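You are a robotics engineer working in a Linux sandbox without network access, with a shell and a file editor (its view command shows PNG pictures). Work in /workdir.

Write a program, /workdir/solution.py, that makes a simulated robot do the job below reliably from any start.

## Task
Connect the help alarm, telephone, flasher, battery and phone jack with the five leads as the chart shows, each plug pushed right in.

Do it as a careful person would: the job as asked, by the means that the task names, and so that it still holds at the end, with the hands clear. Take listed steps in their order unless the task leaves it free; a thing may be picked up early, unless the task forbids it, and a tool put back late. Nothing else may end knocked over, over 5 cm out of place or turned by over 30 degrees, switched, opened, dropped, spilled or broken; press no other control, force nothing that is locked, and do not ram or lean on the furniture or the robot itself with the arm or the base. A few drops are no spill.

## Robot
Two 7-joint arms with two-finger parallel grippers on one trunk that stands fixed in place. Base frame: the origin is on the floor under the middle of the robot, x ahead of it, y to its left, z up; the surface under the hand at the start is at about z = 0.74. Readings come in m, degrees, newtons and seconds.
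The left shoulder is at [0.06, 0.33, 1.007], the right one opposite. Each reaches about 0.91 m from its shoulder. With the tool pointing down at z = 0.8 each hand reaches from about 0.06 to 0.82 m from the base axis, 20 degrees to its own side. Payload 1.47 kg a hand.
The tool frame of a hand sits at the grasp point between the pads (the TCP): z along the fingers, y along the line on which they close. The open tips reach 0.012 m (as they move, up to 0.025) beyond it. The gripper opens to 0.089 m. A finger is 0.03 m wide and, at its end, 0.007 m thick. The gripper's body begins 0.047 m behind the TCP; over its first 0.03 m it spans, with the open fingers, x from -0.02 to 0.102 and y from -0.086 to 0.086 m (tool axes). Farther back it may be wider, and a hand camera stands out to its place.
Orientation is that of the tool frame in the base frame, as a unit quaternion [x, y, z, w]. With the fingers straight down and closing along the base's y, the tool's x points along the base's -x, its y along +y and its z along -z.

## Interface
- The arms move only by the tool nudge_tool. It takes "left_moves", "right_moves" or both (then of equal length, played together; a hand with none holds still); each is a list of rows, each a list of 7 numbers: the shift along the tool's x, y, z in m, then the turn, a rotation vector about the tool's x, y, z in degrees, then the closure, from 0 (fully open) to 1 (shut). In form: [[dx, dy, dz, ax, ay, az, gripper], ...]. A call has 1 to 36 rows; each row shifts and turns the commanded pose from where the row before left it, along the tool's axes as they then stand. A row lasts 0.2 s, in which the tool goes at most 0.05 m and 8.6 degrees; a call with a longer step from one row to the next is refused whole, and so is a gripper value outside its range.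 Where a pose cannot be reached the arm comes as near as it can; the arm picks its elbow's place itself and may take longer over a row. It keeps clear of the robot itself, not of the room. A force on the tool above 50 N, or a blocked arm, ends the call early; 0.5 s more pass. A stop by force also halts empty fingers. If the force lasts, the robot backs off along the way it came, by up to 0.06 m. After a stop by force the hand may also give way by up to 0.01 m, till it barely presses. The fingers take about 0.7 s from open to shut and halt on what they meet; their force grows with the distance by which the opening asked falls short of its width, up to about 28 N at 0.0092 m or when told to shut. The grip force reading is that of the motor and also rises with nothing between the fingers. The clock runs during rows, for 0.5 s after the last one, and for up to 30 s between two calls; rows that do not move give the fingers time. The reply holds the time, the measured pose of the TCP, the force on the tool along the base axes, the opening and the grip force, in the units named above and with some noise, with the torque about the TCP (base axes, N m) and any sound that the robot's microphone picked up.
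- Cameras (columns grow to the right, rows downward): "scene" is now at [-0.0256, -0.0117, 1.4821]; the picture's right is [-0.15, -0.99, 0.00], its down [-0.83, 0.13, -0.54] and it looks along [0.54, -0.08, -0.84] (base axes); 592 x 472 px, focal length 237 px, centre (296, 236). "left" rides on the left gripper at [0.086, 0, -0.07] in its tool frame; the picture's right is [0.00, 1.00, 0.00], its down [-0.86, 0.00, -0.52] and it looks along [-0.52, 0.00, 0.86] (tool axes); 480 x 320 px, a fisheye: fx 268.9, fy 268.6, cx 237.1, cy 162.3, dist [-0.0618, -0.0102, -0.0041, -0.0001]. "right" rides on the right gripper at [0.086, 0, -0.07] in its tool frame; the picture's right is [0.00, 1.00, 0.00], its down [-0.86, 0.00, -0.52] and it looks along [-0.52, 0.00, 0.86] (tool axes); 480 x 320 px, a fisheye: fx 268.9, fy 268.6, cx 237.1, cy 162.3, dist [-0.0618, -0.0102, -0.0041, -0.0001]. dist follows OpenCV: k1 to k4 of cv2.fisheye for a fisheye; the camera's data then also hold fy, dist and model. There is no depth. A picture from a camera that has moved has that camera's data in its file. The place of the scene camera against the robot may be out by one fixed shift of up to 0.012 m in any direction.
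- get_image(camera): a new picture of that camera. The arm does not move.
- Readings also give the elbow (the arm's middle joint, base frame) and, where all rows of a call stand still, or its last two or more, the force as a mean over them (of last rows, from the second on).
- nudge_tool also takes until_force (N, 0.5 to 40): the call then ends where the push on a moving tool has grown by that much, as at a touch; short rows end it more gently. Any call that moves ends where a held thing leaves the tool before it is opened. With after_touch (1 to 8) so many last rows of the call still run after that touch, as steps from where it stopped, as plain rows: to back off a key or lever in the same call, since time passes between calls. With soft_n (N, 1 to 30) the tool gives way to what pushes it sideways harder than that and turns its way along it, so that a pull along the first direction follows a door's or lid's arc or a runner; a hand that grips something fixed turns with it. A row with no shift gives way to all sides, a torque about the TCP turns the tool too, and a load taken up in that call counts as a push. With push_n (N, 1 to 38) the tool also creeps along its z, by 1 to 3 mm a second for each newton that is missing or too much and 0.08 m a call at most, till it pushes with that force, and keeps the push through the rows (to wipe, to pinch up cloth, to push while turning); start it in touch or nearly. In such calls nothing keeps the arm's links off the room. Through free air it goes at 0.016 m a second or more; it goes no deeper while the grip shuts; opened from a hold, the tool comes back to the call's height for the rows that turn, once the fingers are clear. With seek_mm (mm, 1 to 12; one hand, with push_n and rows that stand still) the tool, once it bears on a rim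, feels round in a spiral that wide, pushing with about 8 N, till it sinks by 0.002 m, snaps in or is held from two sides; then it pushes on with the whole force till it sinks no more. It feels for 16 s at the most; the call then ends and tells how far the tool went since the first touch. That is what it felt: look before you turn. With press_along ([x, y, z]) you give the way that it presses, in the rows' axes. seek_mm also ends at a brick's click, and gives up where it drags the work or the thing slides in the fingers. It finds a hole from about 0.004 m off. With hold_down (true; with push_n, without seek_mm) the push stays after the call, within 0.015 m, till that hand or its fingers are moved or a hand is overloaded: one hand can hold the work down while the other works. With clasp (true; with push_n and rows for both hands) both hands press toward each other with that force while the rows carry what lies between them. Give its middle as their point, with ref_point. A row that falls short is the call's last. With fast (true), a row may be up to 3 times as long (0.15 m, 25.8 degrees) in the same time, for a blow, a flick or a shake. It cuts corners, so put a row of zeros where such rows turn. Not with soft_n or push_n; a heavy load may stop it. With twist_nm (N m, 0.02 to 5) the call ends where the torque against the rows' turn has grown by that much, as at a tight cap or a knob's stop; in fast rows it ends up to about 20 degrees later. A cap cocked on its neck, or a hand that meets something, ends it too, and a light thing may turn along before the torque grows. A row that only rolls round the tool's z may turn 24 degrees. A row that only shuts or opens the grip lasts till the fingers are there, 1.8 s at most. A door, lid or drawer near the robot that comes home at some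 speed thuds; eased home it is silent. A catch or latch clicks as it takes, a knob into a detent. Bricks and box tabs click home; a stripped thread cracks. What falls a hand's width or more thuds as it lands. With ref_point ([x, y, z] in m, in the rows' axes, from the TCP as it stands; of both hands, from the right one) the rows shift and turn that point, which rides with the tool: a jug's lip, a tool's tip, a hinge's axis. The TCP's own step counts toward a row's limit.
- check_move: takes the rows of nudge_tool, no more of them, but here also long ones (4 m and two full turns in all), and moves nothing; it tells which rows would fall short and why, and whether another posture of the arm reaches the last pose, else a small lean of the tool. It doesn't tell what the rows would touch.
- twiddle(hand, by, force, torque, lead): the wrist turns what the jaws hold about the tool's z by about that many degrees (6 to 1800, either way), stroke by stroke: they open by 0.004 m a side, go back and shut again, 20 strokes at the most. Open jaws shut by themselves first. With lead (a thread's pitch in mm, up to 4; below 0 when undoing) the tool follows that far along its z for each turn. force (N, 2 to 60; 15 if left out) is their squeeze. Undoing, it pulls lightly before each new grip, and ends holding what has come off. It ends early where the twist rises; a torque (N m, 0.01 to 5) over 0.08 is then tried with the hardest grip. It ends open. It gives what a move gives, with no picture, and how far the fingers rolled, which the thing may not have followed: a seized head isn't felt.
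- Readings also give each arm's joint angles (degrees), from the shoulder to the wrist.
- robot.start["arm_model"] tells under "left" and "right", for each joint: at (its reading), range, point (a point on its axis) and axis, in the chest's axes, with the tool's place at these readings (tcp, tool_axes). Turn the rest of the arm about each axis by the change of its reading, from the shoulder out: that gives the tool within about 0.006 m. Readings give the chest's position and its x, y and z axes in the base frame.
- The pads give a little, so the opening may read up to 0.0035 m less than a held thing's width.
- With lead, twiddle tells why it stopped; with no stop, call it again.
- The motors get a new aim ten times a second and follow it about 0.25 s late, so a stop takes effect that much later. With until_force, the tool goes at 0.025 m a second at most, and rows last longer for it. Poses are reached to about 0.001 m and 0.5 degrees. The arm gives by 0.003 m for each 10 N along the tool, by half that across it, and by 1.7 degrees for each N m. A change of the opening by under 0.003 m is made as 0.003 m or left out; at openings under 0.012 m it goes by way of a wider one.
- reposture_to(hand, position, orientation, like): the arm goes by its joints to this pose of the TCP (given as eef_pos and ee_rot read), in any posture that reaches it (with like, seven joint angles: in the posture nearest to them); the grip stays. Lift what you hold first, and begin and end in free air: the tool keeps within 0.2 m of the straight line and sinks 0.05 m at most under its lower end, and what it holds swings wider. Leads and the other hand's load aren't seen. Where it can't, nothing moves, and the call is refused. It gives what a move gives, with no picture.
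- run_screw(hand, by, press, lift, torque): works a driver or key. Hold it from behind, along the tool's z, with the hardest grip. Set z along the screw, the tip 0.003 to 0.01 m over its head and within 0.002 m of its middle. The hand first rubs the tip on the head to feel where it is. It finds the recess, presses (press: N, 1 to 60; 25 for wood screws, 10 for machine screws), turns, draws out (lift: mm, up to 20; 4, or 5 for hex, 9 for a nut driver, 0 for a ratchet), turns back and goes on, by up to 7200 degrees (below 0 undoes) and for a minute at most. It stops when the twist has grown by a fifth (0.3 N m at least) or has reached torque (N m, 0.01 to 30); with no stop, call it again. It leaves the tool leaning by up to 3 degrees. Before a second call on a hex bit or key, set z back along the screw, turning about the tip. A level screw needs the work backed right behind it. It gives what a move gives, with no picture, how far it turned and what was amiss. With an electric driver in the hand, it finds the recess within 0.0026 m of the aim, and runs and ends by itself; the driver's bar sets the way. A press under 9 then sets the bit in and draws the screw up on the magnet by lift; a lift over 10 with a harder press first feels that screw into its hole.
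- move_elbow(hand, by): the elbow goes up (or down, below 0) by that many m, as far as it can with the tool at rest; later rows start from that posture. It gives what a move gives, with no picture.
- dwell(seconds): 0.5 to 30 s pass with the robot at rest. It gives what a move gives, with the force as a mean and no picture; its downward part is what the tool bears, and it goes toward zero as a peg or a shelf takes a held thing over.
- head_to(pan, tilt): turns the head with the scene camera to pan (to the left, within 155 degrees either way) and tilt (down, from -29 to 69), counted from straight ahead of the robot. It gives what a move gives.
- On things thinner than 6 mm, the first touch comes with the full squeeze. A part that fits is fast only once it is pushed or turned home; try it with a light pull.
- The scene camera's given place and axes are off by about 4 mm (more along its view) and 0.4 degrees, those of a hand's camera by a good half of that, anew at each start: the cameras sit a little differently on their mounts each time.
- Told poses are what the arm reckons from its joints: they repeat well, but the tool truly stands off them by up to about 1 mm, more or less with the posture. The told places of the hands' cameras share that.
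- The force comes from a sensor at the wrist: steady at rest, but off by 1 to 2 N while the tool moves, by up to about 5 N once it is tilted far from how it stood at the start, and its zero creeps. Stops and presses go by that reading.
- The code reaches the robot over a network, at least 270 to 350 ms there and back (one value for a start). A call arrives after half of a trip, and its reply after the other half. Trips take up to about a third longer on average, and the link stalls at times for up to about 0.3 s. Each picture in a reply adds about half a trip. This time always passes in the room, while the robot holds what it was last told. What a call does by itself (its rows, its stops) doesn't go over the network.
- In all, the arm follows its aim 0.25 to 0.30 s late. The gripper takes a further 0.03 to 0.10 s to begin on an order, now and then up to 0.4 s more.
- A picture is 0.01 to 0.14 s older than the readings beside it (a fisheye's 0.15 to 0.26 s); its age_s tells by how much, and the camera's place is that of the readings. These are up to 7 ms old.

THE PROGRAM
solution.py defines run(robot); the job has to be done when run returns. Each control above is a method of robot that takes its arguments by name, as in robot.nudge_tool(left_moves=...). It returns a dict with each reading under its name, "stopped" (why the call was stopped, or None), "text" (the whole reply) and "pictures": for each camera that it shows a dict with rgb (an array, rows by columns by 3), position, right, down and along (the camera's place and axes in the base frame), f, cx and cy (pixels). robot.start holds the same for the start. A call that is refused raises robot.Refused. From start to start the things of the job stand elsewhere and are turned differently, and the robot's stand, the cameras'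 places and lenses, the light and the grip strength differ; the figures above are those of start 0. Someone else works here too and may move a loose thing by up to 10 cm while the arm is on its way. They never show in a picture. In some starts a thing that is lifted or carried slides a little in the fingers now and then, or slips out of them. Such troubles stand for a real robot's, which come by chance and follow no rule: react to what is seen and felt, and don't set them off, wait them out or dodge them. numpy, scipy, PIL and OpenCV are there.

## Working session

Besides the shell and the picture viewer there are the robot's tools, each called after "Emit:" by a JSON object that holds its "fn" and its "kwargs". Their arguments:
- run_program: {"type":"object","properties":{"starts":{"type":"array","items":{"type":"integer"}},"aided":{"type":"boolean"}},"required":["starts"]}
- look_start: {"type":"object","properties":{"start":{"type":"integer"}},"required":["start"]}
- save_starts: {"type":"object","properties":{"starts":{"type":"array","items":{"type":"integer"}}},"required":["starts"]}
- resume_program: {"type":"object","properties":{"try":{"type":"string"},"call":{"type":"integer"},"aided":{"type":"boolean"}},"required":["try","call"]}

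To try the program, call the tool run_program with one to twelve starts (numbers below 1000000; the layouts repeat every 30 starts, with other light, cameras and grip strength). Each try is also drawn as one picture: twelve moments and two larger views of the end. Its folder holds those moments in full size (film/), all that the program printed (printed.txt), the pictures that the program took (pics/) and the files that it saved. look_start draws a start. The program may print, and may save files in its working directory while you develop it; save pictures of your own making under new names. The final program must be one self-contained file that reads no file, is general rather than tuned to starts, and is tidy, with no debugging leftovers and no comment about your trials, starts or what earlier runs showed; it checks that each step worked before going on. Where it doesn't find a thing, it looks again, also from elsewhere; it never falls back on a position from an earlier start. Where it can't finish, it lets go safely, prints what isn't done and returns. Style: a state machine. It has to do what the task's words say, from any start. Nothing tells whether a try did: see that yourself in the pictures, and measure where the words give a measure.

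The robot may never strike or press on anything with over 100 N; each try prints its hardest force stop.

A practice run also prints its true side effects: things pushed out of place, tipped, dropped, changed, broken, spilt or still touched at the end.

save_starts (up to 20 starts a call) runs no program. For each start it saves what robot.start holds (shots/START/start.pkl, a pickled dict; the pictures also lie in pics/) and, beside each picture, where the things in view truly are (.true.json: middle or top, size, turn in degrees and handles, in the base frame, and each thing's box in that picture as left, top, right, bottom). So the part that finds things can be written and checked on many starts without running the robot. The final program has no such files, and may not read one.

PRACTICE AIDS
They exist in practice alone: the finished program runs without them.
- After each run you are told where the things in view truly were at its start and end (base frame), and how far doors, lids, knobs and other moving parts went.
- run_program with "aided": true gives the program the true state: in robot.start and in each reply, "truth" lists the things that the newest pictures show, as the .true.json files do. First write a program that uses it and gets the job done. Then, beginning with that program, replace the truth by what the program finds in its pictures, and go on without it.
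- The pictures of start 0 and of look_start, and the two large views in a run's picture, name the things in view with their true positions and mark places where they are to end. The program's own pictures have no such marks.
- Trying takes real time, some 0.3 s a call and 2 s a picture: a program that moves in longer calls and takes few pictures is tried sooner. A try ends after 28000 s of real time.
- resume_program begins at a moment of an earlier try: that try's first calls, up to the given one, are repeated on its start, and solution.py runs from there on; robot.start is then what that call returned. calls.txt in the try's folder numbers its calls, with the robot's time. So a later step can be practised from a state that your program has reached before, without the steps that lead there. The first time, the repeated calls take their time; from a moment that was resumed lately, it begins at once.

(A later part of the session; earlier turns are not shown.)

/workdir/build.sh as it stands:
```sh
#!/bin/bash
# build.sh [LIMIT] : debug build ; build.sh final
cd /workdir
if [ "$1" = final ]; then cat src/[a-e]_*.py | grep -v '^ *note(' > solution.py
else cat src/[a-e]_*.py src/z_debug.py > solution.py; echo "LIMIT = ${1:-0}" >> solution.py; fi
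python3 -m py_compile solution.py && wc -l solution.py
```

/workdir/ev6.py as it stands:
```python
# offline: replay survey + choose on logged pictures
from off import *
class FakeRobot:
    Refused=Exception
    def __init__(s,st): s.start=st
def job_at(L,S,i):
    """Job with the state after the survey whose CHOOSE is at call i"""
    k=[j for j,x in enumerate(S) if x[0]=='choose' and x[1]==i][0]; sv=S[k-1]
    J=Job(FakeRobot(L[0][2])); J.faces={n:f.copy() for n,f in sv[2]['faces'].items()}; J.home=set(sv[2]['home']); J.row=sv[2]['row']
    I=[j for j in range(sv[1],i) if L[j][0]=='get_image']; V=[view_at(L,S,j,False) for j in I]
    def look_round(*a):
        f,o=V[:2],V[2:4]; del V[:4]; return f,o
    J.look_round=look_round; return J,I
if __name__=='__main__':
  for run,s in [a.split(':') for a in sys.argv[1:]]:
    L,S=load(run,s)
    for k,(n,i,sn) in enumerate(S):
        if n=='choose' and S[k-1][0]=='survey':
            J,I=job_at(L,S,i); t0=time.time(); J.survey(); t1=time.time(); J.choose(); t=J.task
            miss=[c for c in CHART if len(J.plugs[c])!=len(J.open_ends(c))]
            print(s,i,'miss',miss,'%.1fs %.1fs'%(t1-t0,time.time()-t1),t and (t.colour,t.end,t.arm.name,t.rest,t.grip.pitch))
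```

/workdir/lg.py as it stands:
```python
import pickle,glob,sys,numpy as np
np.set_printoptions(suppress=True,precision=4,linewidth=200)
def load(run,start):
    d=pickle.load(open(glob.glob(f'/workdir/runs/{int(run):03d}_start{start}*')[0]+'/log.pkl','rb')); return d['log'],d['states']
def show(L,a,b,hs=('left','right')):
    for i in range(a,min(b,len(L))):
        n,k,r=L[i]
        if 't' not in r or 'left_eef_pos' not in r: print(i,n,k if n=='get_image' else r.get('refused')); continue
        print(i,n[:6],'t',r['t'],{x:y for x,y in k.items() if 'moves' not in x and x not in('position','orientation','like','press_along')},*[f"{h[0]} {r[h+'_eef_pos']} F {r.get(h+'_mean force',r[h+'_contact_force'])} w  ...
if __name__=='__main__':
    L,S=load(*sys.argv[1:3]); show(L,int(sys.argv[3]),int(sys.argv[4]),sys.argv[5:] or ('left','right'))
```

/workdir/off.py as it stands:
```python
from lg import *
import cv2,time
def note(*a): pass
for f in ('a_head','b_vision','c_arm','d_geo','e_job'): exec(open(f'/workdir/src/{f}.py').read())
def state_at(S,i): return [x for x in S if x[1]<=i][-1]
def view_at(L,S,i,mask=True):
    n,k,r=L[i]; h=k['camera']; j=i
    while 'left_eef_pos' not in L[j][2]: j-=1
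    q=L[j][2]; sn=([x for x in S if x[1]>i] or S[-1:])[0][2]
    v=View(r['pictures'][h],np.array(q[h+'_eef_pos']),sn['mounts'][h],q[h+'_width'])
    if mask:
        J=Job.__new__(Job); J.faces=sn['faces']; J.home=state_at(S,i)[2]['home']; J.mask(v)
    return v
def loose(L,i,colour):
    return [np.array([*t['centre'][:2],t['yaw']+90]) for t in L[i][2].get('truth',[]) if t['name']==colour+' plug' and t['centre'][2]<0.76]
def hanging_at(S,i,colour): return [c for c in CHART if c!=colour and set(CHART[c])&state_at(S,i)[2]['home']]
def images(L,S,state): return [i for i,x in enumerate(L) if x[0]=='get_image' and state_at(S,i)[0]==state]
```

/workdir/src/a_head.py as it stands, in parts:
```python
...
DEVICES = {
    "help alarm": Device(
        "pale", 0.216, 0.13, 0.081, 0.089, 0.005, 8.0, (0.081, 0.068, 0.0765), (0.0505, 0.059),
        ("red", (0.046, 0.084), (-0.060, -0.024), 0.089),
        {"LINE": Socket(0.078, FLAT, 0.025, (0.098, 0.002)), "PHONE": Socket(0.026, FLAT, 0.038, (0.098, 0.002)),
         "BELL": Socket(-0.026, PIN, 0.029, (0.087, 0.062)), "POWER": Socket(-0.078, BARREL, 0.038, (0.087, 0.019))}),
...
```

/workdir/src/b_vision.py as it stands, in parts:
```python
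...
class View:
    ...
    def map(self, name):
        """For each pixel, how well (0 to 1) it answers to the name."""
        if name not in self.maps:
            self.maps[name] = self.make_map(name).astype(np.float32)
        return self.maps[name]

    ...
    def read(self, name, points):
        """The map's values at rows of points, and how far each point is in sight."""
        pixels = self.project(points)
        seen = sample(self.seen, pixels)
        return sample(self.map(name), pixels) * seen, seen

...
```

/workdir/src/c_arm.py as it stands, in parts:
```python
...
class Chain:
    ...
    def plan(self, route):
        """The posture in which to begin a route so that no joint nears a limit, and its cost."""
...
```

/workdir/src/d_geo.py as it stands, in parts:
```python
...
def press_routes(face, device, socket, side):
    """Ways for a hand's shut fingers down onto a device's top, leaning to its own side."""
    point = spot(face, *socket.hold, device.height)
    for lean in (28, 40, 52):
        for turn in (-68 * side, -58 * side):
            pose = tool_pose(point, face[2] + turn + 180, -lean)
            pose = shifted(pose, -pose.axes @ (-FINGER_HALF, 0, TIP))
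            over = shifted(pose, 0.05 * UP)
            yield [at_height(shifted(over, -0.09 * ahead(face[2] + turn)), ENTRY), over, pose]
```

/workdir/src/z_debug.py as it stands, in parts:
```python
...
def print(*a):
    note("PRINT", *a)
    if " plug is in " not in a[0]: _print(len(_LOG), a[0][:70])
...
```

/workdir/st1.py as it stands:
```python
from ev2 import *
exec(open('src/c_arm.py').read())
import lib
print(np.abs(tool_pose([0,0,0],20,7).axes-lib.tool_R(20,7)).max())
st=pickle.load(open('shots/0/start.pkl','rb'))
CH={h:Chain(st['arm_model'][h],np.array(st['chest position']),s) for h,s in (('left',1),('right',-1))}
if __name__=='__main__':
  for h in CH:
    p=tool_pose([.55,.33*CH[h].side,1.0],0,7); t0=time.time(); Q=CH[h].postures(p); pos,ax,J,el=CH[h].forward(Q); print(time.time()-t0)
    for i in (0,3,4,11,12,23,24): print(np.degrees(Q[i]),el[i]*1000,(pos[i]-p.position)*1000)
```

```bash
cd /workdir && cat > st7.py <<'E'
from st1 import *
exec(open('src/d_geo.py').read())
from lg import load
F=pickle.load(open('faces009.pkl','rb'))
for s in (62,63,65): F[s]=load(12,s)[1][2][2]['faces']
pickle.dump(F,open('faces012.pkl','wb'))
def tryit(face,n,lab,h):
    return ''.join('%d'%min(9,2*c) if c<99 else '-' for c in [CH[h].plan(r)[1] for r in press_routes(face,DEVICES[n],DEVICES[n].sockets[lab],1 if h=='left' else -1)])
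for s,f in F.items():
    p=f['help alarm']; print(s,(p*[1000,1000,1]).round(),tryit(p,'help alarm','LINE','right'),tryit(p,'help alarm','BELL','left'),tryit(p,'help alarm','POWER','left'), tryit(f['battery'],'battery','5 V','left'))
for p in ([.70,.20,0],[.70,.2,20],[.70,.2,-15],[.62,.24,20],[.72,.1,0]): print(p,tryit(np.array(p),'help alarm','LINE','right'))
E
python3 st7.py; python3 - <<'E'
import pickle,numpy as np
TT=pickle.load(open('/workdir/tt.pkl','rb'))
for s in range(30):
    t=TT[s]; print(s,{k[:6]:(np.round(v['centre'][:2],2).tolist(),round(v['yaw']+90)) for k,v in t.items() if k[:4] in('big ','help','back')})
E
```

```text
2.220446049250313e-16
31 [550.  22.   5.] 000000 000000 000000 000000
32 [513. 138.   4.] 000000 000000 000000 000000
33 [666.  27. -13.] 000000 000000 000000 ---000
34 [660.   6.  -7.] 000000 000000 000000 ---000
35 [644.  26.  10.] 000000 000000 000000 -00000
36 [580.  43.   0.] 000001 000000 000000 000000
41 [558. -59.   3.] 000000 000000 000000 -00000
49 [675.  31. -10.] 000000 000000 000000 ----00
51 [683.   3. -12.] 000000 -00000 -00000 -----0
56 [572. -80.  -2.] 000000 000000 000000 -00000
57 [590. 213.  18.] -----0 000000 000000 000000
58 [702.  47.  17.] ------ 000000 000000 ----00
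62 [514. 139.   4.] 000000 000000 000000 000000
63 [667.  28. -13.] 000000 000000 000000 ---000
65 [646.  30.  10.] 000000 000000 000000 -00000
[0.7, 0.2, 0] ------
[0.7, 0.2, 20] ------
[0.7, 0.2, -15] ------
[0.62, 0.24, 20] ------
[0.72, 0.1, 0] -----0Traceback (most recent call last):
  File "<stdin>", line 4, in <module>
TypeError: list indices must be integers or slices, not str
```

```bash
cd /workdir && cat > st7.py <<'E'
from st1 import *
exec(open('src/d_geo.py').read().replace('(28, 40, 52)','(28, 40, 52, 60)').replace('(-68 * side, -58 * side)','(-68 * side, -58 * side, -45 * side)'))
F=pickle.load(open('faces012.pkl','rb'))
def tryit(face,n,lab,h):
    r=''.join('%d'%min(9,2*c) if c<99 else '-' for c in [CH[h].plan(r)[1] for r in press_routes(face,DEVICES[n],DEVICES[n].sockets[lab],1 if h=='left' else -1)])
    return ' '.join(r[i:i+3] for i in range(0,12,3))
for s in (57,58): print(s,tryit(F[s]['help alarm'],'help alarm','LINE','right'))
for p in ([.70,.20,0],[.70,.2,20],[.70,.2,-15],[.62,.24,20],[.72,.1,0],[.72,.1,20]): print(p,tryit(np.array(p),'help alarm','LINE','right'))
for s in range(30):
    P=[t['centre'][:2] for t in (TT[s] if isinstance(TT[s],list) else sum([v if isinstance(v,list) else [v] for v in TT[s].values()],[])) if 'plug' in t['name']]
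    print(s,np.round(np.mean(P,0),2),end='; ')
E
python3 st7.py
```

```text
2.220446049250313e-16
57 --- --0 -00 000
58 --- --0 --0 ---
[0.7, 0.2, 0] --- --- --- ---
[0.7, 0.2, 20] --- --- --- ---
[0.7, 0.2, -15] --- --- --- --1
[0.62, 0.24, 20] --- --- --- --0
[0.72, 0.1, 0] --- --- -00 -0-
[0.72, 0.1, 20] --- --- --- ---
0 [ 0.49 -0.04]; 1 [ 0.47 -0.02]; 2 [0.4  0.09]; 3 [0.56 0.03]; 4 [0.51 0.04]; 5 [0.54 0.  ]; 6 [ 0.46 -0.02]; 7 [0.54 0.02]; 8 [0.5 0. ]; 9 [0.57 0.07]; 10 [0.53 0.02]; 11 [ 0.44 -0.05]; 12 [0.59 0.04]; 13 [0.57 0.05]; 14 [ 0.45 -0.03]; 15 [ 0.46 -0.04]; 16 [ 0.49 -0.07]; 17 [0.57 0.04]; 18 [0.47 0.08]; 19 [0.59 0.05]; 20 [ 0.45 -0.03]; 21 [ 0.59 -0.  ]; 22 [0.48 0.05]; 23 [ 0.44 -0.02]; 24 [ 0.46 -0.08]; 25 [ 0.48 -0.05]; 26 [ 0.42 -0.13]; 27 [0.46 0.22]; 28 [0.62 0.02]; 29 [0.42 0.08]; 
```

```bash
cd /workdir && python3 - <<'E'
f='src/d_geo.py'; s=open(f).read()
s=s.replace('''    for lean in (28, 40, 52):
        for turn in (-68 * side, -58 * side):
''','''    for turn in side * np.array([-68, -58, -45]):
        for lean in (28, 40, 52):
''')
open(f,'w').write(s)
E
./build.sh 0 && python3 ev6.py 12:63 2>&1 | head -30
```

```text
1605 solution.py
63 9 miss [] 3.2s 0.1s ('black', ('flasher', 'POWER'), 'right', None, 7)
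63 39 miss [] 1.6s 0.1s ('black', ('flasher', 'POWER'), 'right', None, 7)
63 70 miss ['black'] 5.7s 0.0s ('black', ('battery', '5 V'), 'right', None, 7)
CHOOSE: no way is seen for the black lead
63 100 miss ['black'] 5.5s 0.1s ('red', ('battery', '12 V'), 'right', None, 7)
CHOOSE: no way is seen for the black lead
63 143 miss ['black', 'red'] 5.4s 0.0s ('red', ('help alarm', 'POWER'), 'right', None, 7)
CHOOSE: no way is seen for the black lead
63 155 miss ['black', 'red'] 4.6s 0.0s ('red', ('help alarm', 'POWER'), 'right', None, 7)
CHOOSE: no way is seen for the black lead
63 167 miss ['black', 'red'] 4.9s 0.0s ('red', ('help alarm', 'POWER'), 'right', None, 7)
CHOOSE: no way is seen for the black lead
63 179 miss ['black', 'red'] 4.6s 0.0s ('red', ('help alarm', 'POWER'), 'right', None, 7)
CHOOSE: no way is seen for the black lead
63 196 miss ['black', 'red'] 4.8s 0.0s ('red', ('help alarm', 'POWER'), 'right', None, 7)
CHOOSE: no way is seen for the black lead
63 213 miss ['black', 'red'] 4.6s 0.0s ('red', ('help alarm', 'POWER'), 'right', None, 7)
CHOOSE: no way is seen for the black lead
63 234 miss ['black', 'red'] 5.0s 0.0s ('red', ('help alarm', 'POWER'), 'right', None, 7)
CHOOSE: no way is seen for the black lead
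63 261 miss ['black', 'red'] 8.6s 0.0s ('red', ('help alarm', 'POWER'), 'right', None, 7)
CHOOSE: no way is seen for the black lead
63 300 miss ['black', 'red', 'blue'] 8.3s 0.0s ('red', ('help alarm', 'POWER'), 'right', None, 7)
CHOOSE: no way is seen for the black lead
63 333 miss ['black', 'red', 'blue', 'grey'] 4.7s 0.0s ('red', ('help alarm', 'POWER'), 'right', None, 7)
CHOOSE: no way is seen for the black lead
63 364 miss ['black', 'red', 'blue', 'grey'] 4.8s 0.0s ('red', ('help alarm', 'POWER'), 'right', None, 7)
CHOOSE: no way is seen for the black lead
63 419 miss ['black', 'red', 'blue', 'grey', 'yellow'] 12.0s 0.0s ('red', ('help alarm', 'POWER'), 'right', None, 7)
CHOOSE: no way is seen for the black lead
```

Emit:
{"fn": "run_program", "kwargs": {"starts": [88,87,92], "aided": true}}

```text
start 88: the program ran to its end; ended at 1212 s after 596 calls; force stops 0; side effects: none; picture: runs/013_start88/film.png
truly, at the start (base frame, m): grey lead middle [0.452, 0.128, 0.743]; grey plug middle [0.567, 0.196, 0.746], turned -81.0 degrees; grey plug middle [0.579, 0.096, 0.747], turned -76.0 degrees; blue lead middle [0.436, 0.25, 0.743]; blue plug middle [0.527, 0.345, 0.746], turned -65.0 degrees; blue plug middle [0.569, 0.255, 0.746], turned -66.0 degrees; yellow lead middle [0.603, -0.281, 0.743]; yellow plug middle [0.735, -0.266, 0.746], turned -106.0 degrees; yellow plug middle [0.708, -0.363, 0.746], turned -106.0 degrees; red lead middle [0.504, 0.026, 0.743]; red plug middle [0.628, 0.071, 0.746], turned -93.0 degrees; red plug middle [0.622, -0.03, 0.746], turned -94.0 degrees; black lead middle [0.508, -0.041, 0.744]; black plug middle [0.626, 0.015, 0.746], turned -87.0 degrees; black plug middle [0.632, -0.085, 0.746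], turned -87.0 degrees; big button telephone middle [0.72, 0.274, 0.795], turned -78.0 degrees
truly, at the end (base frame, m): grey lead middle [0.539, 0.221, 0.755]; grey plug middle [0.605, 0.398, 0.776], turned -77.0 degrees; grey plug middle [0.634, 0.122, 0.751], turned -86.0 degrees; blue lead middle [0.535, 0.173, 0.753]; blue plug middle [0.635, 0.258, 0.776], turned -78.0 degrees; blue plug middle [0.669, 0.11, 0.776], turned -97.0 degrees; yellow lead middle [0.633, -0.118, 0.766]; yellow plug middle [0.664, 0.058, 0.776], turned -96.0 degrees; yellow plug middle [0.75, -0.278, 0.776], turned -79.0 degrees; red lead middle [0.597, -0.01, 0.759]; red plug middle [0.655, 0.007, 0.775], turned -99.0 degrees; red plug middle [0.71, -0.123, 0.776], turned -75.0 degrees; black lead middle [0.629, -0.279, 0.755]; black plug middle [0.726, -0.177, 0.776], turned -74.0 degrees; black plug middle [0.76, -0.333, 0.776], turned -79.0 degrees; big button telephone middle [0.72, 0.275, 0.795], turned -78.0 degrees
264 CARRY: the right hand did not get where it was sent (stopped in row 3 
350 BACK_OFF: the grey plug did not find its socket
367 HOVER: the grey plug is no longer where it was seen
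379 HOVER: the grey plug is no longer where it was seen
391 HOVER: the grey plug is no longer where it was seen
403 HOVER: the grey plug is no longer where it was seen
415 HOVER: the grey plug is no longer where it was seen
508 HOVER: the grey plug is no longer where it was seen
521 HOVER: the grey plug is no longer where it was seen
534 HOVER: the grey plug is no longer where it was seen
546 HOVER: the grey plug is no longer where it was seen
558 HOVER: the grey plug is no longer where it was seen
570 HOVER: the grey plug is no longer where it was seen
587 PICK: something lies beside the grey plug
597 not done: the grey lead is not in LINE of the help alarm
home 9 calls 597 real 2689

start 87: the program ran to its end; ended at 1931 s after 840 calls; force stops 0; side effects: none; picture: runs/013_start87/film.png
truly, at the start (base frame, m): grey lead middle [0.375, 0.29, 0.744]; grey plug middle [0.468, 0.374, 0.746], turned -68.0 degrees; grey plug middle [0.514, 0.286, 0.746], turned -75.0 degrees; blue lead middle [0.262, 0.515, 0.743]; blue plug middle [0.394, 0.512, 0.746], turned -113.0 degrees; blue plug middle [0.355, 0.42, 0.746], turned -113.0 degrees; yellow lead middle [0.349, -0.138, 0.741]; yellow plug middle [0.419, -0.026, 0.746], turned -54.0 degrees; yellow plug middle [0.477, -0.106, 0.746], turned -54.0 degrees; red lead middle [0.365, 0.212, 0.743]; red plug middle [0.442, 0.316, 0.746], turned -59.0 degrees; red plug middle [0.495, 0.231, 0.747], turned -59.0 degrees; black lead middle [0.393, 0.156, 0.744]; black plug middle [0.524, 0.167, 0.746], turned -107.0 degrees; black plug middle [0.492, 0.073, 0.746], turned -107.0 degrees; backup power pack middle [0.693, 0.025, 0.784], turned -83.0 degrees
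truly, at the end (base frame, m): grey lead middle [0.433, 0.263, 0.745]; grey plug middle [0.456, 0.433, 0.747], turned -35.0 degrees; grey plug middle [0.546, 0.281, 0.746], turned -28.0 degrees; blue lead middle [0.443, 0.287, 0.751]; blue plug middle [0.505, 0.421, 0.776], turned -77.0 degrees; blue plug middle [0.58, 0.231, 0.775], turned -68.0 degrees; yellow lead middle [0.514, 0.015, 0.761]; yellow plug middle [0.602, 0.183, 0.776], turned -67.0 degrees; yellow plug middle [0.624, -0.112, 0.776], turned -78.0 degrees; red lead middle [0.501, 0.116, 0.756]; red plug middle [0.619, 0.135, 0.776], turned -69.0 degrees; red plug middle [0.597, 0.041, 0.776], turned -83.0 degrees; black lead middle [0.505, -0.104, 0.755]; black plug middle [0.604, -0.014, 0.776], turned -83.0 degrees; black plug middle [0.634, -0.168, 0.776], turned -78.0 degrees; big button telephone middle [0.589, 0.44, 0.795], turned -77.0 degrees
485 PICK: something lies beside the grey plug
504 PICK: something lies beside the grey plug
523 PICK: something lies beside the grey plug
542 PICK: something lies beside the grey plug
585 PICK: something lies beside the grey plug
603 PICK: something lies beside the grey plug
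721 PICK: something lies beside the grey plug
740 PICK: something lies beside the grey plug
759 PICK: something lies beside the grey plug
777 PICK: something lies beside the grey plug
795 PICK: something lies beside the grey plug
813 PICK: something lies beside the grey plug
831 PICK: something lies beside the grey plug
841 not done: the grey lead is not in LINE of the help alarm
841 not done: the grey lead is not in LINE of the phone jack
home 8 calls 841 real 3908

start 92: the program ran to its end; ended at 2383 s after 943 calls; force stops 0; side effects: none; picture: runs/013_start92/film.png
truly, at the start (base frame, m): grey lead middle [0.311, 0.195, 0.744]; grey plug middle [0.402, 0.286, 0.746], turned -65.0 degrees; grey plug middle [0.446, 0.197, 0.746], turned -68.0 degrees; blue lead middle [0.255, 0.454, 0.743]; blue plug middle [0.387, 0.459, 0.746], turned -110.0 degrees; blue plug middle [0.352, 0.365, 0.746], turned -110.0 degrees; yellow lead middle [0.266, -0.247, 0.742]; yellow plug middle [0.362, -0.155, 0.746], turned -68.0 degrees; yellow plug middle [0.399, -0.247, 0.746], turned -68.0 degrees; red lead middle [0.298, 0.124, 0.743]; red plug middle [0.43, 0.128, 0.747], turned -108.0 degrees; red plug middle [0.393, 0.035, 0.746], turned -111.0 degrees; black lead middle [0.301, -0.06, 0.743]; black plug middle [0.422, -0.01, 0.746], turned -90.0 degrees; black plug middle [0.422, -0.11, 0.746], turned -90.0 degrees; backup power pack middle [0.614, -0.049, 0.784], turned -80.0 degrees
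truly, at the end (base frame, m): grey lead middle [0.34, 0.211, 0.75]; grey plug middle [0.331, 0.35, 0.746], turned -58.0 degrees; grey plug middle [0.506, 0.215, 0.776], turned -84.0 degrees; blue lead middle [0.38, 0.224, 0.755]; blue plug middle [0.468, 0.346, 0.776], turned -83.0 degrees; blue plug middle [0.511, 0.164, 0.776], turned -86.0 degrees; yellow lead middle [0.425, -0.047, 0.759]; yellow plug middle [0.516, 0.111, 0.776], turned -84.0 degrees; yellow plug middle [0.527, -0.193, 0.776], turned -87.0 degrees; red lead middle [0.43, 0.066, 0.756]; red plug middle [0.519, 0.06, 0.776], turned -87.0 degrees; red plug middle [0.517, -0.037, 0.776], turned -81.0 degrees; black lead middle [0.412, -0.182, 0.756]; black plug middle [0.527, -0.093, 0.776], turned -80.0 degrees; black plug middle [0.529, -0.249, 0.776], turned -86.0 degrees; big button telephone middle [0.554, 0.357, 0.795], turned -83.0 degrees
378 PICK: something lies beside the grey plug
401 PICK: something lies beside the grey plug
426 PICK: something lies beside the grey plug
451 PICK: something lies beside the grey plug
476 PICK: something lies beside the grey plug
944 not done: the grey lead is not in LINE of the phone jack
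home 9 calls 944 real 4873
```

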